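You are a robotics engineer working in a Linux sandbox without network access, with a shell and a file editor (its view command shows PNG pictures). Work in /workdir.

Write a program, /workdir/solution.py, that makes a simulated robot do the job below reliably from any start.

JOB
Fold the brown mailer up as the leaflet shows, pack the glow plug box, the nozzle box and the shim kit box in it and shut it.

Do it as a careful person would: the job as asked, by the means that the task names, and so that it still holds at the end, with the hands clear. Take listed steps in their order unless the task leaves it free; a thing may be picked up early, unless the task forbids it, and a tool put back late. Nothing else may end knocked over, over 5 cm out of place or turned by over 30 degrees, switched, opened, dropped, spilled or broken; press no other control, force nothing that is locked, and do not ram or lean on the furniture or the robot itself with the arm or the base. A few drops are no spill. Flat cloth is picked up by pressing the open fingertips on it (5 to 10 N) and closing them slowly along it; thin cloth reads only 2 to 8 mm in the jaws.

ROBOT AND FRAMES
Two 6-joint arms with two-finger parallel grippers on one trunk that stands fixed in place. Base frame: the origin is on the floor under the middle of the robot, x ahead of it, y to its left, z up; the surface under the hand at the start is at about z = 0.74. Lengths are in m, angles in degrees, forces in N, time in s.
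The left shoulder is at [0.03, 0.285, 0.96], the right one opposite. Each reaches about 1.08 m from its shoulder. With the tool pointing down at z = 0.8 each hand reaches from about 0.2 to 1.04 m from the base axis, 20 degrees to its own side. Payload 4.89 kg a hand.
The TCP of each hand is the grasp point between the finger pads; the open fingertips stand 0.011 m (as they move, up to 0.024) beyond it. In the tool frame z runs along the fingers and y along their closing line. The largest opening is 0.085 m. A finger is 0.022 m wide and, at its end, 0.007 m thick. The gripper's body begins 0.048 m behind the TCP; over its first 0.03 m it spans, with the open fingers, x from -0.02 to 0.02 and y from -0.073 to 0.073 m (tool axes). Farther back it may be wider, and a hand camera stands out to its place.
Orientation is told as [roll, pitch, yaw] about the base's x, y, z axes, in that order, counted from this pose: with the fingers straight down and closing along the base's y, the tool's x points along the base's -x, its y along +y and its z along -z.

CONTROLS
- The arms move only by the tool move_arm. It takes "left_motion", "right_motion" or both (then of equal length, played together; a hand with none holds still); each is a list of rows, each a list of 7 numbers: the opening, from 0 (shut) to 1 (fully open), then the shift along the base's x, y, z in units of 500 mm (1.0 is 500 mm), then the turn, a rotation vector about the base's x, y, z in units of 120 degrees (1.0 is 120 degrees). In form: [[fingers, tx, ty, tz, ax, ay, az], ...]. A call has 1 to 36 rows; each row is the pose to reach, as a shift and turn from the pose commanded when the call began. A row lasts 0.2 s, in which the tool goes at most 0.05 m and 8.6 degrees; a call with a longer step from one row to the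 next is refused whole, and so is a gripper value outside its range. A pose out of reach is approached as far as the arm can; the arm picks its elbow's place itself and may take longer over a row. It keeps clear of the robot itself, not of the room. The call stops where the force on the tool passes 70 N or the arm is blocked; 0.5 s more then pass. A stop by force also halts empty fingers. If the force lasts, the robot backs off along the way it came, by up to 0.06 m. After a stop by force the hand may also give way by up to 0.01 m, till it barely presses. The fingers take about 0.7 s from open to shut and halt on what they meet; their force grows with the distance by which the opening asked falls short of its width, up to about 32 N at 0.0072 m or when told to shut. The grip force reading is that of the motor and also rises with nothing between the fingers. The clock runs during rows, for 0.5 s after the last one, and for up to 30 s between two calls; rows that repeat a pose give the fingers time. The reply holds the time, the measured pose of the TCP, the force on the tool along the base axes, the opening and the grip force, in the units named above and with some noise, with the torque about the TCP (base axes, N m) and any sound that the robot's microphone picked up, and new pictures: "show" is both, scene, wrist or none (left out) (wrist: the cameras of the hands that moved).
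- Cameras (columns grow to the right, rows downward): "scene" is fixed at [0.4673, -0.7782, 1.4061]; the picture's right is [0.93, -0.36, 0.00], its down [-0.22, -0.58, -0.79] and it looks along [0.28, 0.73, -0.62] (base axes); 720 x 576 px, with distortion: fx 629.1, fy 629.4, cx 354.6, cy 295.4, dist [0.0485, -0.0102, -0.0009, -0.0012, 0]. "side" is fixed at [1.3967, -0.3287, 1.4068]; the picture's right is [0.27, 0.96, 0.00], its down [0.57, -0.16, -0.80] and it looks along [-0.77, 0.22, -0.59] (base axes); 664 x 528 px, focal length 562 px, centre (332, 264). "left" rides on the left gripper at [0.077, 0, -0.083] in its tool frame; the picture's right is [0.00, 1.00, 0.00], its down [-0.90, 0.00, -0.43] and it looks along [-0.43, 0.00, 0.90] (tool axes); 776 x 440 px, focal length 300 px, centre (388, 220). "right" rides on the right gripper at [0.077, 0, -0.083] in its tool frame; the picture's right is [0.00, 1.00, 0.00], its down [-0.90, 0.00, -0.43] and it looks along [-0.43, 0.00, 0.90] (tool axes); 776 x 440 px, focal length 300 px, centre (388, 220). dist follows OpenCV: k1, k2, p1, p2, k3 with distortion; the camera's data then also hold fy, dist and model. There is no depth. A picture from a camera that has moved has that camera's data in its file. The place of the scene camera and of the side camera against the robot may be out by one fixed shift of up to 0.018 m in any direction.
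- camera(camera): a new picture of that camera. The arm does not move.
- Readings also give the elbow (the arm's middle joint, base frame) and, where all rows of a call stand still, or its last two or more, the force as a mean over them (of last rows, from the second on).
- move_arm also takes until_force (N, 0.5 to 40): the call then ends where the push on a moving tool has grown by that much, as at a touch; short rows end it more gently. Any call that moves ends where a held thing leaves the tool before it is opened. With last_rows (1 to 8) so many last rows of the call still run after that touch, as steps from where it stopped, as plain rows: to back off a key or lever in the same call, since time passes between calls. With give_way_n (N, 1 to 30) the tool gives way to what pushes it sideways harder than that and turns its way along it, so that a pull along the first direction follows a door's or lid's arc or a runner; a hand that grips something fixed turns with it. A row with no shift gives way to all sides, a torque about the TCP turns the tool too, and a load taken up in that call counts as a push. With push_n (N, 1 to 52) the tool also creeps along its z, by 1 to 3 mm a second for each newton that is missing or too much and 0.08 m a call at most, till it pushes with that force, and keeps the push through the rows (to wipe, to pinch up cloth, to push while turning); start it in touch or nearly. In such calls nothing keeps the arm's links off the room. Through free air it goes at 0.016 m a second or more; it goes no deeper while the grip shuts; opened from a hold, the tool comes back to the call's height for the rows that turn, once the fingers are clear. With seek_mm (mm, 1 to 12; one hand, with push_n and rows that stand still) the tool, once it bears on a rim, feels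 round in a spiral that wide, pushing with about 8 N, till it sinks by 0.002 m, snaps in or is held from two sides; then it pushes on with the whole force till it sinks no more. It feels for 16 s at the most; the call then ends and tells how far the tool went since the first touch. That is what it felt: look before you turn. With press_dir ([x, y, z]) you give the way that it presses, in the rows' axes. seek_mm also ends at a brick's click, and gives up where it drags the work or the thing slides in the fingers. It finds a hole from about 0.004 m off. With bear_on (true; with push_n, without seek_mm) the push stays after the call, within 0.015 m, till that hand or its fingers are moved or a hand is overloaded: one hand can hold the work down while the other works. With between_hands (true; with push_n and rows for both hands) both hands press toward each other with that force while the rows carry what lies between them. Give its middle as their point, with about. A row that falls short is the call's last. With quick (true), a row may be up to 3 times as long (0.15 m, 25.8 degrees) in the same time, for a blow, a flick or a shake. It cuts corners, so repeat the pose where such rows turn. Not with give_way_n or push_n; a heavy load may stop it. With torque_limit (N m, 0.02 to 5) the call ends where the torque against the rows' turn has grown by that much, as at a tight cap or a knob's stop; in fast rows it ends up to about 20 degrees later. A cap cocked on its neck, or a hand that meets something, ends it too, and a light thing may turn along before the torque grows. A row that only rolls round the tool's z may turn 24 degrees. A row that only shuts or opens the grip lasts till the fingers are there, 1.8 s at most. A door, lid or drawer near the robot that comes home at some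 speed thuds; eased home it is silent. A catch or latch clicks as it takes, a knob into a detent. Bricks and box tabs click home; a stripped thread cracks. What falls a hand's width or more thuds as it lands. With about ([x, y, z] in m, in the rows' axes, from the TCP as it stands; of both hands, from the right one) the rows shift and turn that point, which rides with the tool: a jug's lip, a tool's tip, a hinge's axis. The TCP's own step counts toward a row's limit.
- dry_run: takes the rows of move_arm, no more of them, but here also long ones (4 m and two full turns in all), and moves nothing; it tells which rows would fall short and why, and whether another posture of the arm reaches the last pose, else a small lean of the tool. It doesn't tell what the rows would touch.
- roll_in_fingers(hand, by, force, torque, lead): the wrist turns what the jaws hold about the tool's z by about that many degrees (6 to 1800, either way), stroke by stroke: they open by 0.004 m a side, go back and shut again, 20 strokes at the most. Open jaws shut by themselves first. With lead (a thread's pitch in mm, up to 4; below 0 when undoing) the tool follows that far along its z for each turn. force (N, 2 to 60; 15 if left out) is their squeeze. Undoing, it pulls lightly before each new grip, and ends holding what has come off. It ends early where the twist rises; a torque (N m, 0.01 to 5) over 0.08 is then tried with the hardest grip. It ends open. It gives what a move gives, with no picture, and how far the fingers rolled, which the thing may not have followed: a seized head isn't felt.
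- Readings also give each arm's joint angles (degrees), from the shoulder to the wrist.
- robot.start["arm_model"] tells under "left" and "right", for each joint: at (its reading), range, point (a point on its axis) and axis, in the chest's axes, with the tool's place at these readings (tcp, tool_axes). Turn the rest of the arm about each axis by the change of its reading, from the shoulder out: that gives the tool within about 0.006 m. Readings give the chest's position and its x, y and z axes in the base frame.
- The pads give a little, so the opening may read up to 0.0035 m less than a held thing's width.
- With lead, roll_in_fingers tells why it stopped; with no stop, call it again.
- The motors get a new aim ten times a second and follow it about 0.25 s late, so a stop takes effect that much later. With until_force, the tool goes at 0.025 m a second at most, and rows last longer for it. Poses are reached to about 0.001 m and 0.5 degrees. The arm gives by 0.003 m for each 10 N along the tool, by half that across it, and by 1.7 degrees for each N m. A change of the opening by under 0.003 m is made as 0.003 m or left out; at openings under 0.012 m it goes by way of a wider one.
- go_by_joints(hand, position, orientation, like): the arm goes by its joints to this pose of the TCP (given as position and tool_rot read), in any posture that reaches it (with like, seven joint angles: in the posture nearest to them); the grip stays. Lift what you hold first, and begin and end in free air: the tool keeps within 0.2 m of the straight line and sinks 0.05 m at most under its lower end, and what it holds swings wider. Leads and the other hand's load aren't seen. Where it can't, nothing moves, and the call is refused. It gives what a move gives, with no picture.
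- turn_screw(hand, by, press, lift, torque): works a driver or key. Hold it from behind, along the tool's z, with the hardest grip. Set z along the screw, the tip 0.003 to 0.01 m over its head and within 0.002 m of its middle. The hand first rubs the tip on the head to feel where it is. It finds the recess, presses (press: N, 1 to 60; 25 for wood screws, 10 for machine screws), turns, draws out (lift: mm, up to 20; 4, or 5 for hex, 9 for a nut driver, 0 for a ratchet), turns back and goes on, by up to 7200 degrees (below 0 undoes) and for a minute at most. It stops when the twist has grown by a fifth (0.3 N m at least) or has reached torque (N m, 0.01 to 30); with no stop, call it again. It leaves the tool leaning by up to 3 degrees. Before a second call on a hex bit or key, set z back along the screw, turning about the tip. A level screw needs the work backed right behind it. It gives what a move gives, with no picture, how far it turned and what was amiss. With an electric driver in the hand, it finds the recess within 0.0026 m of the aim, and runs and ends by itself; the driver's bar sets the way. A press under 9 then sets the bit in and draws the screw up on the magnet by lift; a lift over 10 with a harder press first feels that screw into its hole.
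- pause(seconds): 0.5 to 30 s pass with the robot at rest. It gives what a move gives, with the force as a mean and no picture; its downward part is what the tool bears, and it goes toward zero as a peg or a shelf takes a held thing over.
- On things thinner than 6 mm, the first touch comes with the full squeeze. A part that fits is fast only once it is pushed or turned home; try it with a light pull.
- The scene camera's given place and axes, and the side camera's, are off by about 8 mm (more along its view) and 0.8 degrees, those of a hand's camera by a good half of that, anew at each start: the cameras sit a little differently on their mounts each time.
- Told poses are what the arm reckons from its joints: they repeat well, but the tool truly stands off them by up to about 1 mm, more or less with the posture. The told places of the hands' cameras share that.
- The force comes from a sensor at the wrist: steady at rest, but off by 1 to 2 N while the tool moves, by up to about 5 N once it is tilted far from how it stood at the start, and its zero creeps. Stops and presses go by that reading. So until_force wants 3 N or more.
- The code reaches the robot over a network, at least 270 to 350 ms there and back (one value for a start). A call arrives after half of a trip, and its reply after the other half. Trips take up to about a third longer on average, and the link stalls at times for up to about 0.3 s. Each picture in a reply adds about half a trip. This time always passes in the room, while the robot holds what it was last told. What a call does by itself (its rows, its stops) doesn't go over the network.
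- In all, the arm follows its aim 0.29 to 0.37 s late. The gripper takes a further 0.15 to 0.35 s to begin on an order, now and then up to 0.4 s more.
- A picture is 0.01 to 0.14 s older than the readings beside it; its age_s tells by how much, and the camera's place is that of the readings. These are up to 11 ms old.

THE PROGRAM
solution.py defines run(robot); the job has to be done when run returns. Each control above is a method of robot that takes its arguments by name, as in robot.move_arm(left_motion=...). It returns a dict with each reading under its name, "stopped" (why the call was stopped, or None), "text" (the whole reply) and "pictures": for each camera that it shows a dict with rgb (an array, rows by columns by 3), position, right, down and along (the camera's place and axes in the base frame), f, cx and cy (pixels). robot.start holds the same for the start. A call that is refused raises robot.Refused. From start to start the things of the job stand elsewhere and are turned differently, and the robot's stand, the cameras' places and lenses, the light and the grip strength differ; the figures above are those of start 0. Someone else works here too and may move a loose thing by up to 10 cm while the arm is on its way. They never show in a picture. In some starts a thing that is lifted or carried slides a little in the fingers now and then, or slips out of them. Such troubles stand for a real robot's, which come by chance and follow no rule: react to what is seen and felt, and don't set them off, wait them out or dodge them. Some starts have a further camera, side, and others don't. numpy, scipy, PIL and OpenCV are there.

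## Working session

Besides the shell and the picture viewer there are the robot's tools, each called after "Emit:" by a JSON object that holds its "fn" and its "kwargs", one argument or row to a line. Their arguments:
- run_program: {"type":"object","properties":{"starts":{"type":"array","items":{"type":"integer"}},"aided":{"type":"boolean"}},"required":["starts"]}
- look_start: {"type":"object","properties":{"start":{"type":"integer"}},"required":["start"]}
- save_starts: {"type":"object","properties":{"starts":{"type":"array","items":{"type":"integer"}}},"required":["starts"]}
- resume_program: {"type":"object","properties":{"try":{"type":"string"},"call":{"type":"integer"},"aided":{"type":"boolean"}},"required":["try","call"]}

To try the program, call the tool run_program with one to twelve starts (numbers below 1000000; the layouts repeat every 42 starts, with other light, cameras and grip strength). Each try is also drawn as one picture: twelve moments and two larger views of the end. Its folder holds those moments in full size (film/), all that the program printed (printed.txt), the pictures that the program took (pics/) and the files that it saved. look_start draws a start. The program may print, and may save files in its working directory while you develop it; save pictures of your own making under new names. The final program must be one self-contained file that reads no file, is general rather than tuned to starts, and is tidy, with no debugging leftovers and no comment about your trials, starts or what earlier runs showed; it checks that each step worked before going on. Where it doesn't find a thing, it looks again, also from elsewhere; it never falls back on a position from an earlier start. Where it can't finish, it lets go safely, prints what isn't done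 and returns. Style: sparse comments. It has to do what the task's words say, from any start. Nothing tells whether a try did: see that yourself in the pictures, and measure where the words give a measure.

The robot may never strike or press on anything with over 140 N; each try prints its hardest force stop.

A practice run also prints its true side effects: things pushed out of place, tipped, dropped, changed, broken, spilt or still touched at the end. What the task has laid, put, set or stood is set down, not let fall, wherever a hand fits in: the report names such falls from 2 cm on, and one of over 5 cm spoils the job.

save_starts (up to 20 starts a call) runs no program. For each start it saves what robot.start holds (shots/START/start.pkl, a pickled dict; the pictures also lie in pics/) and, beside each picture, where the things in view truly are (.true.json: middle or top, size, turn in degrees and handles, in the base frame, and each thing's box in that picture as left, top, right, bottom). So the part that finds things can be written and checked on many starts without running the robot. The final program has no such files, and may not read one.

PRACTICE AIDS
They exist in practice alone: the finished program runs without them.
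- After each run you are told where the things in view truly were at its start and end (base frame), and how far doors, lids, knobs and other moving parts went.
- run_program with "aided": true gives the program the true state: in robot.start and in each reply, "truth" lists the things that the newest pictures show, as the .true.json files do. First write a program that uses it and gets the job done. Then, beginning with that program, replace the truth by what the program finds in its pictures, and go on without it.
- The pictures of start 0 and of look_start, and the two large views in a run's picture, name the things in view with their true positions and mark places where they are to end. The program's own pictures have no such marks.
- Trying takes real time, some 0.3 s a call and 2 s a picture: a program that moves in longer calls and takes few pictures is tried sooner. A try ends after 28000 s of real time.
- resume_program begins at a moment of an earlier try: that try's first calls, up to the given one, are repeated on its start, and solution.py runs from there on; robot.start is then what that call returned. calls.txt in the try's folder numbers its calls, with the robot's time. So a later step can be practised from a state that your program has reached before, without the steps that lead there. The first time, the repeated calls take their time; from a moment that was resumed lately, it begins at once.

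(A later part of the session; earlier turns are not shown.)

Emit:
{"fn": "run_program", "kwargs": {
  "starts": [46,47,48,50,51,52,53,54,56,57],
  "aided": true
}}

```text
start 46: the program ran to its end; ended at 1249 s after 509 calls; force stops 0; side effects: none; picture: runs/041_start46/film.png
truly, at the start (base frame, m): brown mailer middle [0.747, 0.098, 0.741], turned -121.0 degrees; glow plug box middle [0.611, 0.378, 0.748], turned -130.0 degrees; brown mailer inside top [0.75, 0.096, 0.743], turned -121.0 degrees; nozzle box middle [0.533, -0.193, 0.748], turned -58.0 degrees; shim kit box middle [0.734, -0.351, 0.748], turned -131.0 degrees; brown mailer right inner wall middle [0.636, -0.085, 0.741], turned to 0.0 degrees (shut 90.0, open 0.0); brown mailer right wall top middle [0.656, -0.052, 0.741], turned to 0.0 degrees (shut 90.0, open 0.0); brown mailer left front ear middle [0.731, 0.248, 0.741], turned to -0.0 degrees (shut 90.0, open 0.0); brown mailer right outer wall middle [0.677, -0.017, 0.741], turned to -0.0 degrees (shut 90.0, open 0.0); brown mailer right front ear middle [0.606, 0.043, 0.741], turned to -0.0 degrees (shut 90.0, open 0.0); brown mailer right back ear middle [0.763, -0.052, 0.741], turned to 0.0 degrees (shut 90.0, open 0.0); brown mailer front wall middle [0.668, 0.146, 0.741], turned to 0.0 degrees (shut 90.0, open 0.0); brown mailer left wall top middle [0.838, 0.248, 0.741], turned to 0.0 degrees (shut 90.0, open 0.0); brown mailer left outer wall middle [0.817, 0.214, 0.741], turned to -0.0 degrees (shut 90.0, open 0.0); brown mailer left inner wall middle [0.858, 0.281, 0.741], turned to 0.0 degrees (shut 90.0, open 0.0); brown mailer right lid wing middle [0.845, -0.095, 0.741], turned to 0.0 degrees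 (shut 90.0, open 0.0)
truly, at the end (base frame, m): brown mailer middle [0.624, 0.113, 0.741], turned -91.0 degrees; glow plug box middle [0.618, 0.114, 0.784], turned 90.0 degrees; brown mailer inside top [0.628, 0.113, 0.743], turned -91.0 degrees; nozzle box middle [0.628, 0.113, 0.751], turned -1.0 degrees; brown mailer right wall top middle [0.623, 0.018, 0.814], turned to 91.6 degrees (shut 90.0, open 0.0); brown mailer left wall top middle [0.626, 0.209, 0.814], turned to 91.9 degrees (shut 90.0, open 0.0); brown mailer lid middle [0.625, 0.113, 0.812], turned to 91.4 degrees (shut 90.0, open 0.0); brown mailer right lid wing middle [0.625, 0.026, 0.785], turned to 90.3 degrees (shut 90.0, open 0.0); brown mailer right front ear middle [0.591, 0.019, 0.777], turned to 89.5 degrees (shut 90.0, open 0.0); brown mailer left lid wing middle [0.628, 0.2, 0.785], turned to 90.2 degrees (shut 90.0, open 0.0); brown mailer left front ear middle [0.594, 0.209, 0.777], turned to 89.5 degrees (shut 90.0, open 0.0); brown mailer right outer wall middle [0.623, 0.015, 0.778], turned to 89.6 degrees (shut 90.0, open 0.0); brown mailer right inner wall middle [0.623, 0.022, 0.778], turned to 87.8 degrees (shut 90.0, open 0.0); brown mailer left outer wall middle [0.626, 0.212, 0.778], turned to 89.6 degrees (shut 90.0, open 0.0); brown mailer left inner wall middle [0.626, 0.205, 0.778], turned to 87.6 degrees (shut 90.0, open 0.0); brown mailer right back ear middle [0.653, 0.018, 0.776], turned to 89.5 degrees (shut 90.0, open 0.0)
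truly, parts that move: brown mailer right inner wall turns from 90 (shut) to 0 (open) degrees: 0 at the start, 0 to 109.5 on the way, 87.8 at the end; brown mailer right wall top turns from 90 (shut) to 0 (open) degrees: 0 at the start, -0.6 to 97.7 on the way, 91.6 at the end; brown mailer left front ear turns from 90 (shut) to 0 (open) degrees: -0 at the start, -60.1 to 160.3 on the way, 89.5 at the end; brown mailer right outer wall turns from 90 (shut) to 0 (open) degrees: -0 at the start, -0 to 90.3 on the way, 89.6 at the end; brown mailer right front ear turns from 90 (shut) to 0 (open) degrees: -0 at the start, -60.1 to 163.1 on the way, 89.5 at the end; brown mailer right back ear turns from 90 (shut) to 0 (open) degrees: 0 at the start, -50.9 to 153.1 on the way, 89.5 at the end; brown mailer front wall turns from 90 (shut) to 0 (open) degrees: 0 at the start, 0 to 155.9 on the way, 89.3 at the end; brown mailer left wall top turns from 90 (shut) to 0 (open) degrees: 0 at the start, 0 to 98.5 on the way, 91.9 at the end
65 s: Trying again: stopped in row 7 (left hand): the held thing left the tool; the commanded pose is now the measured one
920 s: Trying again: stopped in row 13 (left hand): the held thing left the tool; the commanded pose is now the measured one
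960 s: Trying again: stopped in row 5 (left hand): the held thing left the tool; the commanded pose is now the measured one
990 s: Trying again: the glow plug box has moved
1248 s: The mailer is folded, packed and shut.

start 47: the program ran to its end; ended at 1095 s after 448 calls; force stops 0; side effects: none; picture: runs/041_start47/film.png
truly, at the start (base frame, m): brown mailer middle [0.655, 0.027, 0.741], turned 116.0 degrees; glow plug box middle [0.891, 0.236, 0.748], turned 35.0 degrees; brown mailer inside top [0.652, 0.025, 0.743], turned 116.0 degrees; nozzle box middle [0.671, -0.505, 0.748], turned -141.0 degrees; shim kit box middle [0.737, -0.292, 0.748], turned -16.0 degrees; brown mailer right front ear middle [0.685, 0.175, 0.741], turned to -0.0 degrees (shut 90.0, open 0.0); brown mailer right wall top middle [0.579, 0.185, 0.741], turned to 0.0 degrees (shut 90.0, open 0.0); brown mailer right outer wall middle [0.596, 0.149, 0.741], turned to -0.0 degrees (shut 90.0, open 0.0); brown mailer right inner wall middle [0.562, 0.22, 0.741], turned to 0.0 degrees (shut 90.0, open 0.0); brown mailer right back ear middle [0.52, 0.095, 0.741], turned to 0.0 degrees (shut 90.0, open 0.0); brown mailer front wall middle [0.739, 0.068, 0.741], turned to 0.0 degrees (shut 90.0, open 0.0); brown mailer left inner wall middle [0.749, -0.165, 0.741], turned to 0.0 degrees (shut 90.0, open 0.0); leaflet middle [0.968, -0.424, 0.873], turned -86.0 degrees; brown mailer left wall top middle [0.732, -0.13, 0.741], turned to 0.0 degrees (shut 90.0, open 0.0); brown mailer left back ear middle [0.625, -0.121, 0.741], turned to 0.0 degrees (shut 90.0, open 0.0); brown mailer back wall middle [0.572, -0.013, 0.741], turned to -0.0 degrees (shut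 90.0, open 0.0)
truly, at the end (base frame, m): brown mailer middle [0.625, 0.121, 0.741], turned -92.0 degrees; glow plug box middle [0.618, 0.123, 0.784], turned -92.0 degrees; brown mailer inside top [0.629, 0.121, 0.743], turned -92.0 degrees; nozzle box middle [0.628, 0.121, 0.767], turned 178.0 degrees; shim kit box middle [0.629, 0.121, 0.751], turned -2.0 degrees; brown mailer right wall top middle [0.621, 0.026, 0.814], turned to 92.3 degrees (shut 90.0, open 0.0); brown mailer left wall top middle [0.629, 0.216, 0.814], turned to 91.1 degrees (shut 90.0, open 0.0); brown mailer lid middle [0.625, 0.121, 0.812], turned to 91.4 degrees (shut 90.0, open 0.0); brown mailer right lid wing middle [0.623, 0.034, 0.785], turned to 89.3 degrees (shut 90.0, open 0.0); brown mailer right front ear middle [0.59, 0.027, 0.777], turned to 89.5 degrees (shut 90.0, open 0.0); brown mailer left lid wing middle [0.63, 0.208, 0.785], turned to 90.4 degrees (shut 90.0, open 0.0); brown mailer left front ear middle [0.597, 0.217, 0.777], turned to 89.5 degrees (shut 90.0, open 0.0); brown mailer right outer wall middle [0.621, 0.022, 0.778], turned to 89.6 degrees (shut 90.0, open 0.0); brown mailer right inner wall middle [0.621, 0.03, 0.778], turned to 87.1 degrees (shut 90.0, open 0.0); brown mailer left outer wall middle [0.629, 0.219, 0.778], turned to 89.6 degrees (shut 90.0, open 0.0); brown mailer left inner wall middle [0.629, 0.212, 0.778], turned to 88.3 degrees (shut 90.0, open 0.0)
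truly, parts that move: brown mailer right front ear turns from 90 (shut) to 0 (open) degrees: -0 at the start, -60.2 to 163.1 on the way, 89.5 at the end; brown mailer right wall top turns from 90 (shut) to 0 (open) degrees: 0 at the start, -0.6 to 93.1 on the way, 92.3 at the end; brown mailer right outer wall turns from 90 (shut) to 0 (open) degrees: -0 at the start, -0 to 90.3 on the way, 89.6 at the end; brown mailer right inner wall turns from 90 (shut) to 0 (open) degrees: 0 at the start, 0 to 109.3 on the way, 87.1 at the end; brown mailer right back ear turns from 90 (shut) to 0 (open) degrees: 0 at the start, -43.1 to 156.4 on the way, 89.5 at the end; brown mailer front wall turns from 90 (shut) to 0 (open) degrees: 0 at the start, 0 to 155.9 on the way, 89.3 at the end; brown mailer left inner wall turns from 90 (shut) to 0 (open) degrees: 0 at the start, 0 to 108.4 on the way, 88.3 at the end; brown mailer left wall top turns from 90 (shut) to 0 (open) degrees: 0 at the start, 0 to 98.1 on the way, 91.1 at the end
1094 s: The mailer is folded, packed and shut.

start 48: the program ran to its end; ended at 1036 s after 410 calls; force stops 0; side effects: none; picture: runs/041_start48/film.png
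truly, at the start (base frame, m): brown mailer middle [0.733, 0.137, 0.741], turned -119.0 degrees; glow plug box middle [0.756, 0.417, 0.748], turned -146.0 degrees; brown mailer inside top [0.736, 0.135, 0.743], turned -119.0 degrees; nozzle box middle [0.655, -0.178, 0.748], turned -105.0 degrees; shim kit box middle [0.748, -0.328, 0.748], turned -141.0 degrees; brown mailer left front ear middle [0.711, 0.286, 0.741], turned to -0.0 degrees (shut 90.0, open 0.0); brown mailer front wall middle [0.652, 0.182, 0.741], turned to 0.0 degrees (shut 90.0, open 0.0); brown mailer left outer wall middle [0.799, 0.255, 0.741], turned to -0.0 degrees (shut 90.0, open 0.0); brown mailer left wall top middle [0.818, 0.289, 0.741], turned to 0.0 degrees (shut 90.0, open 0.0); brown mailer left inner wall middle [0.837, 0.324, 0.741], turned to 0.0 degrees (shut 90.0, open 0.0); brown mailer right inner wall middle [0.629, -0.05, 0.741], turned to 0.0 degrees (shut 90.0, open 0.0); brown mailer right front ear middle [0.594, 0.076, 0.741], turned to -0.0 degrees (shut 90.0, open 0.0); brown mailer right wall top middle [0.648, -0.016, 0.741], turned to 0.0 degrees (shut 90.0, open 0.0); brown mailer left back ear middle [0.871, 0.197, 0.741], turned to 0.0 degrees (shut 90.0, open 0.0); brown mailer right outer wall middle [0.667, 0.019, 0.741], turned to -0.0 degrees (shut 90.0, open 0.0); brown mailer back wall middle [0.814, 0.091, 0.741], turned to -0.0 degrees (shut 90.0, open 0.0)
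truly, at the end (base frame, m): brown mailer middle [0.622, 0.123, 0.741], turned -92.0 degrees; glow plug box middle [0.615, 0.124, 0.784], turned 88.0 degrees; brown mailer inside top [0.626, 0.123, 0.743], turned -92.0 degrees; nozzle box middle [0.627, 0.124, 0.751], turned -2.0 degrees; shim kit box middle [0.626, 0.124, 0.768], turned 179.0 degrees; brown mailer left wall top middle [0.624, 0.218, 0.814], turned to 93.9 degrees (shut 90.0, open 0.0); brown mailer right wall top middle [0.619, 0.028, 0.814], turned to 93.4 degrees (shut 90.0, open 0.0); brown mailer lid middle [0.622, 0.123, 0.812], turned to 91.4 degrees (shut 90.0, open 0.0); brown mailer left lid wing middle [0.626, 0.21, 0.785], turned to 89.9 degrees (shut 90.0, open 0.0); brown mailer left front ear middle [0.593, 0.219, 0.777], turned to 89.5 degrees (shut 90.0, open 0.0); brown mailer right lid wing middle [0.621, 0.037, 0.785], turned to 90.6 degrees (shut 90.0, open 0.0); brown mailer right front ear middle [0.588, 0.029, 0.777], turned to 89.5 degrees (shut 90.0, open 0.0); brown mailer left outer wall middle [0.625, 0.222, 0.778], turned to 89.6 degrees (shut 90.0, open 0.0); brown mailer left inner wall middle [0.624, 0.215, 0.778], turned to 85.6 degrees (shut 90.0, open 0.0); brown mailer right outer wall middle [0.619, 0.025, 0.778], turned to 89.6 degrees (shut 90.0, open 0.0); brown mailer right inner wall middle [0.619, 0.032, 0.778], turned to 86.0 degrees (shut 90.0, open 0.0)
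truly, parts that move: brown mailer left front ear turns from 90 (shut) to 0 (open) degrees: -0 at the start, -60.5 to 160.4 on the way, 89.5 at the end; brown mailer front wall turns from 90 (shut) to 0 (open) degrees: 0 at the start, 0 to 156 on the way, 89.3 at the end; brown mailer left outer wall turns from 90 (shut) to 0 (open) degrees: -0 at the start, -0 to 90.3 on the way, 89.6 at the end; brown mailer left wall top turns from 90 (shut) to 0 (open) degrees: 0 at the start, 0 to 99.3 on the way, 93.9 at the end; brown mailer left inner wall turns from 90 (shut) to 0 (open) degrees: 0 at the start, 0 to 109.9 on the way, 85.6 at the end; brown mailer right inner wall turns from 90 (shut) to 0 (open) degrees: 0 at the start, 0 to 109.5 on the way, 86 at the end; brown mailer right front ear turns from 90 (shut) to 0 (open) degrees: -0 at the start, -60.5 to 160.1 on the way, 89.5 at the end; brown mailer right wall top turns from 90 (shut) to 0 (open) degrees: 0 at the start, -0.6 to 97.9 on the way, 93.4 at the end
1035 s: The mailer is folded, packed and shut.

start 50: the program ran to its end; ended at 1017 s after 418 calls; force stops 0; side effects: none; picture: runs/041_start50/film.png
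truly, at the start (base frame, m): brown mailer middle [0.699, 0.031, 0.741], turned -74.0 degrees; glow plug box middle [0.789, 0.302, 0.748], turned -158.0 degrees; brown mailer inside top [0.702, 0.032, 0.743], turned -74.0 degrees; nozzle box middle [0.735, -0.378, 0.748], turned 162.0 degrees; shim kit box middle [0.885, -0.18, 0.748], turned -63.0 degrees; brown mailer left front ear middle [0.577, 0.121, 0.741], turned to -0.0 degrees (shut 90.0, open 0.0); brown mailer left wall top middle [0.649, 0.199, 0.741], turned to 0.0 degrees (shut 90.0, open 0.0); brown mailer left outer wall middle [0.66, 0.161, 0.741], turned to -0.0 degrees (shut 90.0, open 0.0); brown mailer left inner wall middle [0.638, 0.237, 0.741], turned to 0.0 degrees (shut 90.0, open 0.0); brown mailer front wall middle [0.61, 0.005, 0.741], turned to 0.0 degrees (shut 90.0, open 0.0); brown mailer left back ear middle [0.753, 0.172, 0.741], turned to 0.0 degrees (shut 90.0, open 0.0); brown mailer right front ear middle [0.645, -0.11, 0.741], turned to -0.0 degrees (shut 90.0, open 0.0); brown mailer back wall middle [0.788, 0.058, 0.741], turned to -0.0 degrees (shut 90.0, open 0.0); brown mailer right inner wall middle [0.759, -0.174, 0.741], turned to 0.0 degrees (shut 90.0, open 0.0); brown mailer right wall top middle [0.748, -0.136, 0.741], turned to 0.0 degrees (shut 90.0, open 0.0); brown mailer right outer wall middle [0.737, -0.098, 0.741], turned to -0.0 degrees (shut 90.0, open 0.0)
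truly, at the end (base frame, m): brown mailer middle [0.619, 0.115, 0.741], turned -90.0 degrees; glow plug box middle [0.612, 0.119, 0.784], turned 89.0 degrees; brown mailer inside top [0.623, 0.115, 0.743], turned -90.0 degrees; shim kit box middle [0.623, 0.116, 0.751], turned 0.0 degrees; brown mailer right wall top middle [0.618, 0.02, 0.814], turned to 91.5 degrees (shut 90.0, open 0.0); brown mailer left wall top middle [0.619, 0.21, 0.814], turned to 93.1 degrees (shut 90.0, open 0.0); brown mailer lid middle [0.619, 0.115, 0.812], turned to 91.4 degrees (shut 90.0, open 0.0); brown mailer right lid wing middle [0.62, 0.028, 0.785], turned to 90.6 degrees (shut 90.0, open 0.0); brown mailer right front ear middle [0.587, 0.02, 0.777], turned to 89.5 degrees (shut 90.0, open 0.0); brown mailer left lid wing middle [0.621, 0.201, 0.785], turned to 91.6 degrees (shut 90.0, open 0.0); brown mailer left front ear middle [0.587, 0.21, 0.777], turned to 89.5 degrees (shut 90.0, open 0.0); brown mailer right outer wall middle [0.618, 0.017, 0.778], turned to 89.6 degrees (shut 90.0, open 0.0); brown mailer right inner wall middle [0.618, 0.024, 0.778], turned to 87.9 degrees (shut 90.0, open 0.0); brown mailer left outer wall middle [0.619, 0.214, 0.778], turned to 89.6 degrees (shut 90.0, open 0.0); brown mailer left inner wall middle [0.619, 0.206, 0.778], turned to 86.3 degrees (shut 90.0, open 0.0); brown mailer right back ear middle [0.649, 0.02, 0.776], turned to 89.5 degrees (shut 90.0, open 0.0)
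truly, parts that move: brown mailer left front ear turns from 90 (shut) to 0 (open) degrees: -0 at the start, -57.3 to 160.8 on the way, 89.5 at the end; brown mailer left wall top turns from 90 (shut) to 0 (open) degrees: 0 at the start, 0 to 98.1 on the way, 93.1 at the end; brown mailer left outer wall turns from 90 (shut) to 0 (open) degrees: -0 at the start, -0 to 89.7 on the way, 89.6 at the end; brown mailer left inner wall turns from 90 (shut) to 0 (open) degrees: 0 at the start, 0 to 100.6 on the way, 86.3 at the end; brown mailer front wall turns from 90 (shut) to 0 (open) degrees: 0 at the start, 0 to 155 on the way, 89.3 at the end; brown mailer left back ear turns from 90 (shut) to 0 (open) degrees: 0 at the start, -48.8 to 159.2 on the way, 89.5 at the end; brown mailer right front ear turns from 90 (shut) to 0 (open) degrees: -0 at the start, -57.3 to 161.2 on the way, 89.5 at the end; brown mailer back wall turns from 90 (shut) to 0 (open) degrees: -0 at the start, -0 to 154.5 on the way, 91 at the end
13 s: Trying again: the glow plug box has moved
1016 s: The mailer is folded, packed and shut.

start 51: the program ran to its end; ended at 1058 s after 431 calls; force stops 0; side effects: none; picture: runs/041_start51/film.png
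truly, at the start (base frame, m): brown mailer middle [0.646, 0.132, 0.741], turned 178.0 degrees; glow plug box middle [0.693, 0.331, 0.748], turned 130.0 degrees; brown mailer inside top [0.646, 0.128, 0.743], turned 178.0 degrees; nozzle box middle [0.583, -0.372, 0.748], turned -171.0 degrees; shim kit box middle [0.736, -0.298, 0.748], turned -85.0 degrees; brown mailer tuck flap middle [0.637, -0.14, 0.741], turned to -0.0 degrees (shut 90.0, open 0.0); brown mailer right front ear middle [0.529, 0.227, 0.741], turned to -0.0 degrees (shut 90.0, open 0.0); brown mailer lid middle [0.64, -0.053, 0.741], turned to -0.0 degrees (shut 90.0, open 0.0); brown mailer right outer wall middle [0.511, 0.136, 0.741], turned to -0.0 degrees (shut 90.0, open 0.0); leaflet middle [0.936, -0.311, 0.873], turned -96.0 degrees; brown mailer right wall top middle [0.472, 0.138, 0.741], turned to 0.0 degrees (shut 90.0, open 0.0); brown mailer right inner wall middle [0.432, 0.139, 0.741], turned to 0.0 degrees (shut 90.0, open 0.0); brown mailer left lid wing middle [0.754, -0.056, 0.741], turned to 0.0 degrees (shut 90.0, open 0.0); brown mailer right lid wing middle [0.526, -0.048, 0.741], turned to 0.0 degrees (shut 90.0, open 0.0); brown mailer front wall middle [0.649, 0.224, 0.741], turned to 0.0 degrees (shut 90.0, open 0.0); brown mailer right back ear middle [0.523, 0.044, 0.741], turned to 0.0 degrees (shut 90.0, open 0.0)
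truly, at the end (base frame, m): brown mailer middle [0.62, 0.127, 0.741], turned -92.0 degrees; brown mailer inside top [0.624, 0.127, 0.743], turned -92.0 degrees; nozzle box middle [0.624, 0.127, 0.767], turned 177.0 degrees; shim kit box middle [0.624, 0.127, 0.751], turned -2.0 degrees; brown mailer right wall top middle [0.616, 0.032, 0.814], turned to 91.8 degrees (shut 90.0, open 0.0); brown mailer left wall top middle [0.624, 0.222, 0.814], turned to 93.6 degrees (shut 90.0, open 0.0); brown mailer lid middle [0.62, 0.127, 0.812], turned to 91.4 degrees (shut 90.0, open 0.0); brown mailer left lid wing middle [0.626, 0.213, 0.785], turned to 90.2 degrees (shut 90.0, open 0.0); brown mailer right lid wing middle [0.618, 0.04, 0.785], turned to 90.3 degrees (shut 90.0, open 0.0); brown mailer left front ear middle [0.593, 0.223, 0.777], turned to 89.5 degrees (shut 90.0, open 0.0); brown mailer right front ear middle [0.584, 0.033, 0.777], turned to 89.5 degrees (shut 90.0, open 0.0); brown mailer right outer wall middle [0.616, 0.028, 0.778], turned to 89.6 degrees (shut 90.0, open 0.0); brown mailer left outer wall middle [0.624, 0.225, 0.778], turned to 89.6 degrees (shut 90.0, open 0.0); brown mailer left inner wall middle [0.624, 0.218, 0.778], turned to 85.8 degrees (shut 90.0, open 0.0); brown mailer right inner wall middle [0.616, 0.035, 0.778], turned to 87.7 degrees (shut 90.0, open 0.0); brown mailer right back ear middle [0.647, 0.03, 0.776], turned to 89.5 degrees (shut 90.0, open 0.0)
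truly, parts that move: brown mailer tuck flap turns from 90 (shut) to 0 (open) degrees: -0 at the start, -0 to 116.5 on the way, 88.3 at the end; brown mailer right front ear turns from 90 (shut) to 0 (open) degrees: -0 at the start, -59.5 to 158.1 on the way, 89.5 at the end; brown mailer lid turns from 90 (shut) to 0 (open) degrees: -0 at the start, -17.2 to 91.4 on the way, 91.4 at the end; brown mailer right outer wall turns from 90 (shut) to 0 (open) degrees: -0 at the start, -0 to 90.3 on the way, 89.6 at the end; brown mailer right wall top turns from 90 (shut) to 0 (open) degrees: 0 at the start, -0.6 to 98.1 on the way, 91.8 at the end; brown mailer right inner wall turns from 90 (shut) to 0 (open) degrees: 0 at the start, 0 to 109.3 on the way, 87.7 at the end; brown mailer left lid wing turns from 90 (shut) to 0 (open) degrees: 0 at the start, 0 to 167.7 on the way, 90.2 at the end; brown mailer right lid wing turns from 90 (shut) to 0 (open) degrees: 0 at the start, 0 to 167.6 on the way, 90.3 at the end
1057 s: The mailer is folded, packed and shut.

start 52: the program ran to its end; ended at 965 s after 398 calls; force stops 0; side effects: none; picture: runs/041_start52/film.png
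truly, at the start (base frame, m): brown mailer middle [0.618, 0.0, 0.741], turned -83.0 degrees; glow plug box middle [0.819, 0.292, 0.748], turned -86.0 degrees; brown mailer inside top [0.622, 0.001, 0.743], turned -83.0 degrees; nozzle box middle [0.82, -0.201, 0.748], turned 106.0 degrees; shim kit box middle [0.736, -0.372, 0.748], turned -32.0 degrees; brown mailer left wall top middle [0.598, 0.174, 0.741], turned to 0.0 degrees (shut 90.0, open 0.0); brown mailer left outer wall middle [0.603, 0.134, 0.741], turned to -0.0 degrees (shut 90.0, open 0.0); brown mailer left inner wall middle [0.593, 0.213, 0.741], turned to 0.0 degrees (shut 90.0, open 0.0); brown mailer left front ear middle [0.513, 0.109, 0.741], turned to -0.0 degrees (shut 90.0, open 0.0); brown mailer left back ear middle [0.695, 0.13, 0.741], turned to 0.0 degrees (shut 90.0, open 0.0); brown mailer front wall middle [0.526, -0.011, 0.741], turned to -0.0 degrees (shut 90.0, open 0.0); brown mailer back wall middle [0.711, 0.011, 0.741], turned to -0.0 degrees (shut 90.0, open 0.0); brown mailer left lid wing middle [0.788, 0.135, 0.741], turned to 0.0 degrees (shut 90.0, open 0.0); brown mailer right inner wall middle [0.644, -0.212, 0.741], turned to 0.0 degrees (shut 90.0, open 0.0); brown mailer right wall top middle [0.639, -0.173, 0.741], turned to 0.0 degrees (shut 90.0, open 0.0); brown mailer lid middle [0.802, 0.022, 0.741], turned to -0.0 degrees (shut 90.0, open 0.0)
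truly, at the end (base frame, m): brown mailer middle [0.622, 0.112, 0.741], turned -90.0 degrees; glow plug box middle [0.615, 0.114, 0.784], turned -90.0 degrees; brown mailer inside top [0.626, 0.112, 0.743], turned -90.0 degrees; nozzle box middle [0.626, 0.113, 0.751], turned 180.0 degrees; shim kit box middle [0.627, 0.114, 0.768], turned 1.0 degrees; brown mailer right wall top middle [0.622, 0.017, 0.814], turned to 91.7 degrees (shut 90.0, open 0.0); brown mailer left wall top middle [0.622, 0.208, 0.814], turned to 94.4 degrees (shut 90.0, open 0.0); brown mailer lid middle [0.622, 0.112, 0.812], turned to 91.4 degrees (shut 90.0, open 0.0); brown mailer right lid wing middle [0.624, 0.027, 0.785], turned to 93.6 degrees (shut 90.0, open 0.0); brown mailer right front ear middle [0.59, 0.017, 0.777], turned to 89.5 degrees (shut 90.0, open 0.0); brown mailer left lid wing middle [0.624, 0.199, 0.785], turned to 90.5 degrees (shut 90.0, open 0.0); brown mailer left front ear middle [0.591, 0.208, 0.777], turned to 89.5 degrees (shut 90.0, open 0.0); brown mailer right outer wall middle [0.622, 0.014, 0.778], turned to 89.6 degrees (shut 90.0, open 0.0); brown mailer right inner wall middle [0.622, 0.021, 0.778], turned to 87.8 degrees (shut 90.0, open 0.0); brown mailer left outer wall middle [0.622, 0.211, 0.778], turned to 89.7 degrees (shut 90.0, open 0.0); brown mailer left inner wall middle [0.622, 0.204, 0.778], turned to 85.0 degrees (shut 90.0, open 0.0)
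truly, parts that move: brown mailer left wall top turns from 90 (shut) to 0 (open) degrees: 0 at the start, 0 to 99.2 on the way, 94.4 at the end; brown mailer left outer wall turns from 90 (shut) to 0 (open) degrees: -0 at the start, -0 to 90.2 on the way, 89.7 at the end; brown mailer left inner wall turns from 90 (shut) to 0 (open) degrees: 0 at the start, 0 to 108.5 on the way, 85 at the end; brown mailer left front ear turns from 90 (shut) to 0 (open) degrees: -0 at the start, -62.5 to 160.2 on the way, 89.5 at the end; brown mailer left back ear turns from 90 (shut) to 0 (open) degrees: 0 at the start, -45 to 155 on the way, 89.5 at the end; brown mailer front wall turns from 90 (shut) to 0 (open) degrees: -0 at the start, -0 to 156.6 on the way, 89.3 at the end; brown mailer back wall turns from 90 (shut) to 0 (open) degrees: -0 at the start, -0 to 153.5 on the way, 91 at the end; brown mailer left lid wing turns from 90 (shut) to 0 (open) degrees: 0 at the start, 0 to 168.4 on the way, 90.5 at the end
964 s: The mailer is folded, packed and shut.

start 53: the program ran to its end; ended at 1042 s after 416 calls; force stops 0; side effects: none; picture: runs/041_start53/film.png
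truly, at the start (base frame, m): brown mailer middle [0.712, -0.018, 0.741], turned -89.0 degrees; glow plug box middle [0.669, 0.315, 0.748], turned -140.0 degrees; brown mailer inside top [0.716, -0.018, 0.743], turned -89.0 degrees; nozzle box middle [0.558, -0.335, 0.748], turned 156.0 degrees; shim kit box middle [0.688, -0.354, 0.748], turned 60.0 degrees; brown mailer right front ear middle [0.622, -0.139, 0.741], turned to -0.0 degrees (shut 90.0, open 0.0); brown mailer right inner wall middle [0.715, -0.232, 0.741], turned to 0.0 degrees (shut 90.0, open 0.0); brown mailer right wall top middle [0.714, -0.193, 0.741], turned to 0.0 degrees (shut 90.0, open 0.0); brown mailer left front ear middle [0.62, 0.101, 0.741], turned to -0.0 degrees (shut 90.0, open 0.0); brown mailer right outer wall middle [0.714, -0.153, 0.741], turned to -0.0 degrees (shut 90.0, open 0.0); brown mailer front wall middle [0.62, -0.019, 0.741], turned to 0.0 degrees (shut 90.0, open 0.0); brown mailer left outer wall middle [0.711, 0.117, 0.741], turned to -0.0 degrees (shut 90.0, open 0.0); brown mailer left wall top middle [0.711, 0.157, 0.741], turned to 0.0 degrees (shut 90.0, open 0.0); brown mailer left inner wall middle [0.71, 0.196, 0.741], turned to 0.0 degrees (shut 90.0, open 0.0); brown mailer right back ear middle [0.805, -0.138, 0.741], turned to 0.0 degrees (shut 90.0, open 0.0); brown mailer left back ear middle [0.803, 0.103, 0.741], turned to 0.0 degrees (shut 90.0, open 0.0)
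truly, at the end (base frame, m): brown mailer middle [0.615, 0.114, 0.741], turned -90.0 degrees; glow plug box middle [0.608, 0.117, 0.784], turned 90.0 degrees; brown mailer inside top [0.619, 0.114, 0.743], turned -90.0 degrees; nozzle box middle [0.619, 0.115, 0.751], turned 180.0 degrees; shim kit box middle [0.62, 0.116, 0.768], turned 1.0 degrees; brown mailer right wall top middle [0.615, 0.019, 0.814], turned to 91.6 degrees (shut 90.0, open 0.0); brown mailer left wall top middle [0.615, 0.209, 0.814], turned to 91.5 degrees (shut 90.0, open 0.0); brown mailer lid middle [0.615, 0.114, 0.812], turned to 91.4 degrees (shut 90.0, open 0.0); brown mailer right lid wing middle [0.616, 0.027, 0.785], turned to 90.6 degrees (shut 90.0, open 0.0); brown mailer right front ear middle [0.583, 0.019, 0.777], turned to 89.5 degrees (shut 90.0, open 0.0); brown mailer left lid wing middle [0.617, 0.201, 0.785], turned to 89.2 degrees (shut 90.0, open 0.0); brown mailer left front ear middle [0.583, 0.209, 0.777], turned to 89.5 degrees (shut 90.0, open 0.0); brown mailer right outer wall middle [0.615, 0.015, 0.778], turned to 89.6 degrees (shut 90.0, open 0.0); brown mailer right inner wall middle [0.615, 0.023, 0.778], turned to 87.8 degrees (shut 90.0, open 0.0); brown mailer left outer wall middle [0.615, 0.212, 0.778], turned to 89.6 degrees (shut 90.0, open 0.0); brown mailer left inner wall middle [0.615, 0.205, 0.778], turned to 88.0 degrees (shut 90.0, open 0.0)
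truly, parts that move: brown mailer right front ear turns from 90 (shut) to 0 (open) degrees: -0 at the start, -57.5 to 162.4 on the way, 89.5 at the end; brown mailer right inner wall turns from 90 (shut) to 0 (open) degrees: 0 at the start, 0 to 109.4 on the way, 87.8 at the end; brown mailer right wall top turns from 90 (shut) to 0 (open) degrees: 0 at the start, -0.6 to 98.3 on the way, 91.6 at the end; brown mailer left front ear turns from 90 (shut) to 0 (open) degrees: -0 at the start, -57.5 to 162.1 on the way, 89.5 at the end; brown mailer right outer wall turns from 90 (shut) to 0 (open) degrees: -0 at the start, -0 to 90.3 on the way, 89.6 at the end; brown mailer front wall turns from 90 (shut) to 0 (open) degrees: 0 at the start, 0 to 155.1 on the way, 89.3 at the end; brown mailer left outer wall turns from 90 (shut) to 0 (open) degrees: -0 at the start, -0 to 89.9 on the way, 89.6 at the end; brown mailer left wall top turns from 90 (shut) to 0 (open) degrees: 0 at the start, 0 to 98.1 on the way, 91.5 at the end
1041 s: The mailer is folded, packed and shut.

start 54: the program ran to its end; ended at 1046 s after 422 calls; force stops 0; side effects: none; picture: runs/041_start54/film.png
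truly, at the start (base frame, m): brown mailer middle [0.649, -0.044, 0.741], turned -88.0 degrees; glow plug box middle [0.747, 0.343, 0.748], turned 23.0 degrees; brown mailer inside top [0.653, -0.044, 0.743], turned -88.0 degrees; nozzle box middle [0.593, -0.392, 0.748], turned 18.0 degrees; shim kit box middle [0.77, -0.252, 0.748], turned -59.0 degrees; brown mailer right inner wall middle [0.655, -0.258, 0.741], turned to 0.0 degrees (shut 90.0, open 0.0); brown mailer left inner wall middle [0.643, 0.17, 0.741], turned to 0.0 degrees (shut 90.0, open 0.0); brown mailer left front ear middle [0.554, 0.074, 0.741], turned to -0.0 degrees (shut 90.0, open 0.0); brown mailer left wall top middle [0.644, 0.131, 0.741], turned to 0.0 degrees (shut 90.0, open 0.0); brown mailer right wall top middle [0.654, -0.219, 0.741], turned to 0.0 degrees (shut 90.0, open 0.0); brown mailer left outer wall middle [0.645, 0.091, 0.741], turned to -0.0 degrees (shut 90.0, open 0.0); brown mailer right outer wall middle [0.653, -0.179, 0.741], turned to -0.0 degrees (shut 90.0, open 0.0); leaflet middle [0.962, -0.379, 0.873], turned -100.0 degrees; brown mailer right front ear middle [0.561, -0.166, 0.741], turned to -0.0 degrees (shut 90.0, open 0.0); brown mailer left back ear middle [0.737, 0.079, 0.741], turned to 0.0 degrees (shut 90.0, open 0.0); brown mailer front wall middle [0.556, -0.046, 0.741], turned to -0.0 degrees (shut 90.0, open 0.0)
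truly, at the end (base frame, m): brown mailer middle [0.626, 0.106, 0.741], turned -89.0 degrees; glow plug box middle [0.619, 0.109, 0.784], turned -89.0 degrees; brown mailer inside top [0.63, 0.106, 0.743], turned -89.0 degrees; nozzle box middle [0.629, 0.107, 0.767], turned 0.0 degrees; shim kit box middle [0.629, 0.106, 0.751], turned 0.0 degrees; brown mailer right wall top middle [0.627, 0.01, 0.814], turned to 91.5 degrees (shut 90.0, open 0.0); brown mailer left wall top middle [0.625, 0.201, 0.814], turned to 93.2 degrees (shut 90.0, open 0.0); brown mailer lid middle [0.626, 0.106, 0.812], turned to 91.4 degrees (shut 90.0, open 0.0); brown mailer right lid wing middle [0.629, 0.019, 0.785], turned to 89.9 degrees (shut 90.0, open 0.0); brown mailer right front ear middle [0.595, 0.01, 0.777], turned to 89.5 degrees (shut 90.0, open 0.0); brown mailer left lid wing middle [0.627, 0.192, 0.785], turned to 90.6 degrees (shut 90.0, open 0.0); brown mailer left front ear middle [0.593, 0.2, 0.777], turned to 89.5 degrees (shut 90.0, open 0.0); brown mailer right inner wall middle [0.627, 0.014, 0.778], turned to 88.0 degrees (shut 90.0, open 0.0); brown mailer right outer wall middle [0.627, 0.007, 0.778], turned to 89.6 degrees (shut 90.0, open 0.0); brown mailer left outer wall middle [0.625, 0.204, 0.778], turned to 89.6 degrees (shut 90.0, open 0.0); brown mailer left inner wall middle [0.625, 0.197, 0.778], turned to 86.2 degrees (shut 90.0, open 0.0)
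truly, parts that move: brown mailer right inner wall turns from 90 (shut) to 0 (open) degrees: 0 at the start, 0 to 109.9 on the way, 88 at the end; brown mailer left inner wall turns from 90 (shut) to 0 (open) degrees: 0 at the start, 0 to 100 on the way, 86.2 at the end; brown mailer left front ear turns from 90 (shut) to 0 (open) degrees: -0 at the start, -59.7 to 161.3 on the way, 89.5 at the end; brown mailer left wall top turns from 90 (shut) to 0 (open) degrees: 0 at the start, 0 to 98.6 on the way, 93.2 at the end; brown mailer right wall top turns from 90 (shut) to 0 (open) degrees: 0 at the start, -0.6 to 98.6 on the way, 91.5 at the end; brown mailer left outer wall turns from 90 (shut) to 0 (open) degrees: -0 at the start, -0 to 89.9 on the way, 89.6 at the end; brown mailer right outer wall turns from 90 (shut) to 0 (open) degrees: -0 at the start, -0 to 90.3 on the way, 89.6 at the end; brown mailer right front ear turns from 90 (shut) to 0 (open) degrees: -0 at the start, -59.7 to 162.2 on the way, 89.5 at the end
726 s: Trying again: the nozzle box has moved
1045 s: The mailer is folded, packed and shut.

start 56: the program ran to its end; ended at 1007 s after 413 calls; force stops 0; side effects: none; picture: runs/041_start56/film.png
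truly, at the start (base frame, m): brown mailer middle [0.658, 0.006, 0.741], turned -92.0 degrees; glow plug box middle [0.649, 0.386, 0.748], turned -175.0 degrees; brown mailer inside top [0.662, 0.006, 0.743], turned -92.0 degrees; nozzle box middle [0.699, -0.395, 0.748], turned -180.0 degrees; shim kit box middle [0.536, -0.32, 0.748], turned 25.0 degrees; brown mailer left front ear middle [0.569, 0.129, 0.741], turned to -0.0 degrees (shut 90.0, open 0.0); brown mailer left wall top middle [0.663, 0.181, 0.741], turned to 0.0 degrees (shut 90.0, open 0.0); brown mailer left inner wall middle [0.664, 0.22, 0.741], turned to 0.0 degrees (shut 90.0, open 0.0); brown mailer left outer wall middle [0.661, 0.141, 0.741], turned to -0.0 degrees (shut 90.0, open 0.0); brown mailer front wall middle [0.565, 0.009, 0.741], turned to 0.0 degrees (shut 90.0, open 0.0); brown mailer right inner wall middle [0.652, -0.208, 0.741], turned to 0.0 degrees (shut 90.0, open 0.0); brown mailer left back ear middle [0.753, 0.124, 0.741], turned to 0.0 degrees (shut 90.0, open 0.0); brown mailer right wall top middle [0.653, -0.169, 0.741], turned to 0.0 degrees (shut 90.0, open 0.0); brown mailer right outer wall middle [0.654, -0.129, 0.741], turned to -0.0 degrees (shut 90.0, open 0.0); brown mailer right back ear middle [0.746, -0.117, 0.741], turned to 0.0 degrees (shut 90.0, open 0.0); leaflet middle [0.982, -0.351, 0.873], turned -93.0 degrees
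truly, at the end (base frame, m): brown mailer middle [0.624, 0.106, 0.741], turned -91.0 degrees; glow plug box middle [0.617, 0.107, 0.784], turned 89.0 degrees; brown mailer inside top [0.628, 0.106, 0.743], turned -91.0 degrees; nozzle box middle [0.628, 0.107, 0.767], turned 179.0 degrees; brown mailer right wall top middle [0.622, 0.011, 0.814], turned to 92.1 degrees (shut 90.0, open 0.0); brown mailer left wall top middle [0.625, 0.202, 0.814], turned to 93.6 degrees (shut 90.0, open 0.0); brown mailer lid middle [0.624, 0.106, 0.812], turned to 91.4 degrees (shut 90.0, open 0.0); brown mailer right lid wing middle [0.624, 0.019, 0.785], turned to 89.8 degrees (shut 90.0, open 0.0); brown mailer right front ear middle [0.591, 0.012, 0.777], turned to 89.5 degrees (shut 90.0, open 0.0); brown mailer left lid wing middle [0.627, 0.193, 0.785], turned to 90.1 degrees (shut 90.0, open 0.0); brown mailer left front ear middle [0.593, 0.202, 0.777], turned to 89.5 degrees (shut 90.0, open 0.0); brown mailer right outer wall middle [0.622, 0.008, 0.778], turned to 89.6 degrees (shut 90.0, open 0.0); brown mailer right inner wall middle [0.623, 0.015, 0.778], turned to 87.3 degrees (shut 90.0, open 0.0); brown mailer left outer wall middle [0.625, 0.205, 0.778], turned to 89.6 degrees (shut 90.0, open 0.0); brown mailer left inner wall middle [0.625, 0.198, 0.778], turned to 85.8 degrees (shut 90.0, open 0.0); brown mailer front wall middle [0.567, 0.107, 0.778], turned to 89.3 degrees (shut 90.0, open 0.0)
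truly, parts that move: brown mailer left front ear turns from 90 (shut) to 0 (open) degrees: -0 at the start, -59.6 to 162.4 on the way, 89.5 at the end; brown mailer left wall top turns from 90 (shut) to 0 (open) degrees: 0 at the start, 0 to 99.2 on the way, 93.6 at the end; brown mailer left inner wall turns from 90 (shut) to 0 (open) degrees: 0 at the start, 0 to 109.8 on the way, 85.8 at the end; brown mailer left outer wall turns from 90 (shut) to 0 (open) degrees: -0 at the start, -0.1 to 90.3 on the way, 89.6 at the end; brown mailer front wall turns from 90 (shut) to 0 (open) degrees: 0 at the start, 0 to 155.7 on the way, 89.3 at the end; brown mailer right inner wall turns from 90 (shut) to 0 (open) degrees: 0 at the start, 0 to 109.5 on the way, 87.3 at the end; brown mailer left back ear turns from 90 (shut) to 0 (open) degrees: 0 at the start, -47 to 158.3 on the way, 89.5 at the end; brown mailer right wall top turns from 90 (shut) to 0 (open) degrees: 0 at the start, -0.6 to 97.9 on the way, 92.1 at the end
1006 s: The mailer is folded, packed and shut.

start 57: the program ran to its end; ended at 1012 s after 411 calls; force stops 0; side effects: none; picture: runs/041_start57/film.png
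truly, at the start (base frame, m): brown mailer middle [0.673, 0.001, 0.741], turned -95.0 degrees; glow plug box middle [0.736, 0.341, 0.748], turned -161.0 degrees; brown mailer inside top [0.677, 0.001, 0.743], turned -95.0 degrees; nozzle box middle [0.847, -0.199, 0.748], turned -5.0 degrees; shim kit box middle [0.756, -0.334, 0.748], turned -169.0 degrees; brown mailer right inner wall middle [0.653, -0.212, 0.741], turned to 0.0 degrees (shut 90.0, open 0.0); brown mailer right wall top middle [0.657, -0.173, 0.741], turned to 0.0 degrees (shut 90.0, open 0.0); brown mailer left inner wall middle [0.694, 0.215, 0.741], turned to 0.0 degrees (shut 90.0, open 0.0); brown mailer right outer wall middle [0.661, -0.133, 0.741], turned to -0.0 degrees (shut 90.0, open 0.0); brown mailer left wall top middle [0.69, 0.176, 0.741], turned to 0.0 degrees (shut 90.0, open 0.0); brown mailer right back ear middle [0.753, -0.127, 0.741], turned to 0.0 degrees (shut 90.0, open 0.0); brown mailer left outer wall middle [0.686, 0.136, 0.741], turned to -0.0 degrees (shut 90.0, open 0.0); brown mailer right front ear middle [0.571, -0.11, 0.741], turned to -0.0 degrees (shut 90.0, open 0.0); brown mailer left front ear middle [0.594, 0.13, 0.741], turned to -0.0 degrees (shut 90.0, open 0.0); brown mailer left back ear middle [0.776, 0.112, 0.741], turned to 0.0 degrees (shut 90.0, open 0.0); brown mailer right lid wing middle [0.846, -0.13, 0.741], turned to 0.0 degrees (shut 90.0, open 0.0)
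truly, at the end (base frame, m): brown mailer middle [0.622, 0.105, 0.741], turned -91.0 degrees; glow plug box middle [0.615, 0.104, 0.784], turned 89.0 degrees; brown mailer inside top [0.626, 0.105, 0.743], turned -91.0 degrees; brown mailer right wall top middle [0.62, 0.01, 0.814], turned to 92.5 degrees (shut 90.0, open 0.0); brown mailer left wall top middle [0.623, 0.2, 0.814], turned to 93.1 degrees (shut 90.0, open 0.0); brown mailer lid middle [0.622, 0.105, 0.812], turned to 91.4 degrees (shut 90.0, open 0.0); brown mailer right lid wing middle [0.622, 0.018, 0.785], turned to 90.3 degrees (shut 90.0, open 0.0); brown mailer right front ear middle [0.588, 0.01, 0.777], turned to 89.5 degrees (shut 90.0, open 0.0); brown mailer left lid wing middle [0.625, 0.192, 0.785], turned to 90.3 degrees (shut 90.0, open 0.0); brown mailer left front ear middle [0.592, 0.201, 0.777], turned to 89.5 degrees (shut 90.0, open 0.0); brown mailer right outer wall middle [0.62, 0.006, 0.778], turned to 89.6 degrees (shut 90.0, open 0.0); brown mailer right inner wall middle [0.62, 0.014, 0.778], turned to 87.0 degrees (shut 90.0, open 0.0); brown mailer left outer wall middle [0.623, 0.203, 0.778], turned to 89.6 degrees (shut 90.0, open 0.0); brown mailer left inner wall middle [0.623, 0.196, 0.778], turned to 86.4 degrees (shut 90.0, open 0.0); brown mailer front wall middle [0.565, 0.106, 0.778], turned to 89.3 degrees (shut 90.0, open 0.0); brown mailer tuck flap middle [0.568, 0.106, 0.777], turned to 88.3 degrees (shut 90.0, open 0.0)
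truly, parts that move: brown mailer right inner wall turns from 90 (shut) to 0 (open) degrees: 0 at the start, 0 to 100.5 on the way, 87 at the end; brown mailer right wall top turns from 90 (shut) to 0 (open) degrees: 0 at the start, -0.7 to 97.8 on the way, 92.5 at the end; brown mailer left inner wall turns from 90 (shut) to 0 (open) degrees: 0 at the start, 0 to 102.7 on the way, 86.4 at the end; brown mailer right outer wall turns from 90 (shut) to 0 (open) degrees: -0 at the start, -0 to 90.3 on the way, 89.6 at the end; brown mailer left wall top turns from 90 (shut) to 0 (open) degrees: 0 at the start, 0 to 99.1 on the way, 93.1 at the end; brown mailer right back ear turns from 90 (shut) to 0 (open) degrees: 0 at the start, -46.6 to 159.6 on the way, 89.5 at the end; brown mailer left outer wall turns from 90 (shut) to 0 (open) degrees: -0 at the start, -0 to 90.2 on the way, 89.6 at the end; brown mailer right front ear turns from 90 (shut) to 0 (open) degrees: -0 at the start, -59 to 160 on the way, 89.5 at the end
1011 s: The mailer is folded, packed and shut.
```

```bash
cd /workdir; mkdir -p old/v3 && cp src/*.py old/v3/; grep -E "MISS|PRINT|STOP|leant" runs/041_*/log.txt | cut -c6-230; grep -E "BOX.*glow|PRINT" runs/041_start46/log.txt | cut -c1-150
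```

```text
041_start46/log.txt:  65 PRINT Trying again: stopped in row 7 (left hand): the held thing left the tool; the commanded pose is now the measured one
041_start46/log.txt: 920 PRINT Trying again: stopped in row 13 (left hand): the held thing left the tool; the commanded pose is now the measured one
041_start46/log.txt: 960 PRINT Trying again: stopped in row 5 (left hand): the held thing left the tool; the commanded pose is now the measured one
041_start46/log.txt: 990 PRINT Trying again: the glow plug box has moved
041_start46/log.txt:1248 PRINT The mailer is folded, packed and shut.
041_start47/log.txt:1094 PRINT The mailer is folded, packed and shut.
041_start48/log.txt:1035 PRINT The mailer is folded, packed and shut.
041_start50/log.txt:  13 PRINT Trying again: the glow plug box has moved
041_start50/log.txt:1016 PRINT The mailer is folded, packed and shut.
041_start51/log.txt:1057 PRINT The mailer is folded, packed and shut.
041_start52/log.txt: 964 PRINT The mailer is folded, packed and shut.
041_start53/log.txt:1041 PRINT The mailer is folded, packed and shut.
041_start54/log.txt: 726 PRINT Trying again: the nozzle box has moved
041_start54/log.txt: 744 BOX v294 fill/pack/survey nozz None 0.42+0.20 true(527,-288,14.0) z0.748 tilt 0 VISION MISS
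041_start54/log.txt:1045 PRINT The mailer is folded, packed and shut.
041_start56/log.txt:1006 PRINT The mailer is folded, packed and shut.
041_start57/log.txt:1011 PRINT The mailer is folded, packed and shut.
   3 BOX v2 bring_home/survey glow (605,383,49.3) 0.87+1.00 err[ 0.3 -7.8 -0.7]
  52 BOX v23 bring_home/park/grasp glow (605,377,49.9) 0.93+1.00 err[ 4.1 -4.  -0.1]
  54 BOX v25 bring_home/park/grasp glow (606,378,49.9) 0.85+1.00 err[ 3.1 -3.6 -0.1]
  57 BOX v27 bring_home/park/grasp glow (606,378,49.9) 0.46+1.00 err[ 3.2 -3.6 -0.1]
  65 PRINT Trying again: stopped in row 7 (left hand): the held thing left the tool; the commanded pose is now the measured one
  80 BOX v36 bring_home/survey glow (672,414,25.6) 0.93+1.00 err[ 3.4 -7.3 -0.4]
  88 BOX v39 bring_home/park/grasp glow (673,411,26.2) 0.93+1.00 err[ 3.8 -3.8  0.2]
  91 BOX v41 bring_home/park/grasp glow (675,412,26.2) 0.80+0.85 err[ 1.4 -3.6  0.2]
  94 BOX v43 bring_home/park/grasp glow (675,412,26.2) 0.73+0.75 err[ 1.1 -3.8  0.2]
 120 BOX v54 bring_home/survey glow (745,446,-0.2) 0.93+1.00 err[ 6.7 -5.  -0.2]
 906 BOX v363 fill/pack/grasp glow (751,441,0.1) 0.93+1.00 err[1.  0.4 0.1]
 908 BOX v365 fill/pack/grasp glow (752,441,0.1) 0.93+1.00 err[0.4 0.1 0.1]
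 911 BOX v367 fill/pack/grasp glow (754,441,0.1) 0.74+0.75 err[-1.5  0.   0.1]
 920 PRINT Trying again: stopped in row 13 (left hand): the held thing left the tool; the commanded pose is now the measured one
 931 BOX v375 fill/is_packed glow None 0.00+0.08 true(641,385,115.0) z0.748 tilt 0
 939 BOX v379 fill/pack/survey glow (641,384,115.0) 0.89+1.00 err[-0.9  0.8 -0. ]
 947 BOX v383 fill/pack/grasp glow (641,385,115.3) 0.93+1.00 err[0.4 0.1 0.3]
 950 BOX v385 fill/pack/grasp glow (641,385,115.3) 0.91+1.00 err[-0.2 -0.1  0.3]
 953 BOX v387 fill/pack/grasp glow (641,385,115.2) 0.76+1.00 err[ 0.  -0.2  0.2]
 960 PRINT Trying again: stopped in row 5 (left hand): the held thing left the tool; the commanded pose is now the measured one
 971 BOX v395 fill/is_packed glow None 0.00+0.08 true(623,376,105.0) z0.748 tilt 0
 979 BOX v399 fill/pack/survey glow (623,375,104.4) 0.90+1.00 err[-0.8  0.  -0.6]
 988 BOX v403 fill/pack/grasp glow (623,377,104.8) 0.93+1.00 err[ 0.7 -0.2 -0.2]
 990 BOX v405 fill/pack/grasp glow None 0.30+0.12 true(555,333,103.0) z0.748 tilt 0
 990 PRINT Trying again: the glow plug box has moved
1002 BOX v410 fill/is_packed glow None 0.00+0.08 true(555,333,103.0) z0.748 tilt 0
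1010 BOX v414 fill/pack/survey glow (556,332,102.5) 0.79+0.97 err[-1.3 -0.6 -0.5]
1019 BOX v418 fill/pack/grasp glow (556,333,102.8) 0.93+1.00 err[-0.2 -0.6 -0.2]
1021 BOX v420 fill/pack/grasp glow (556,333,102.7) 0.93+1.00 err[-0.4 -0.5 -0.3]
1024 BOX v422 fill/pack/grasp glow (556,333,102.8) 0.73+1.00 err[-0.3 -0.7 -0.2]
1061 BOX v438 fill/is_packed glow (615,117,89.4) 0.93+1.00 err[-0.1  0.2 -0.6]
1248 PRINT The mailer is folded, packed and shut.
```

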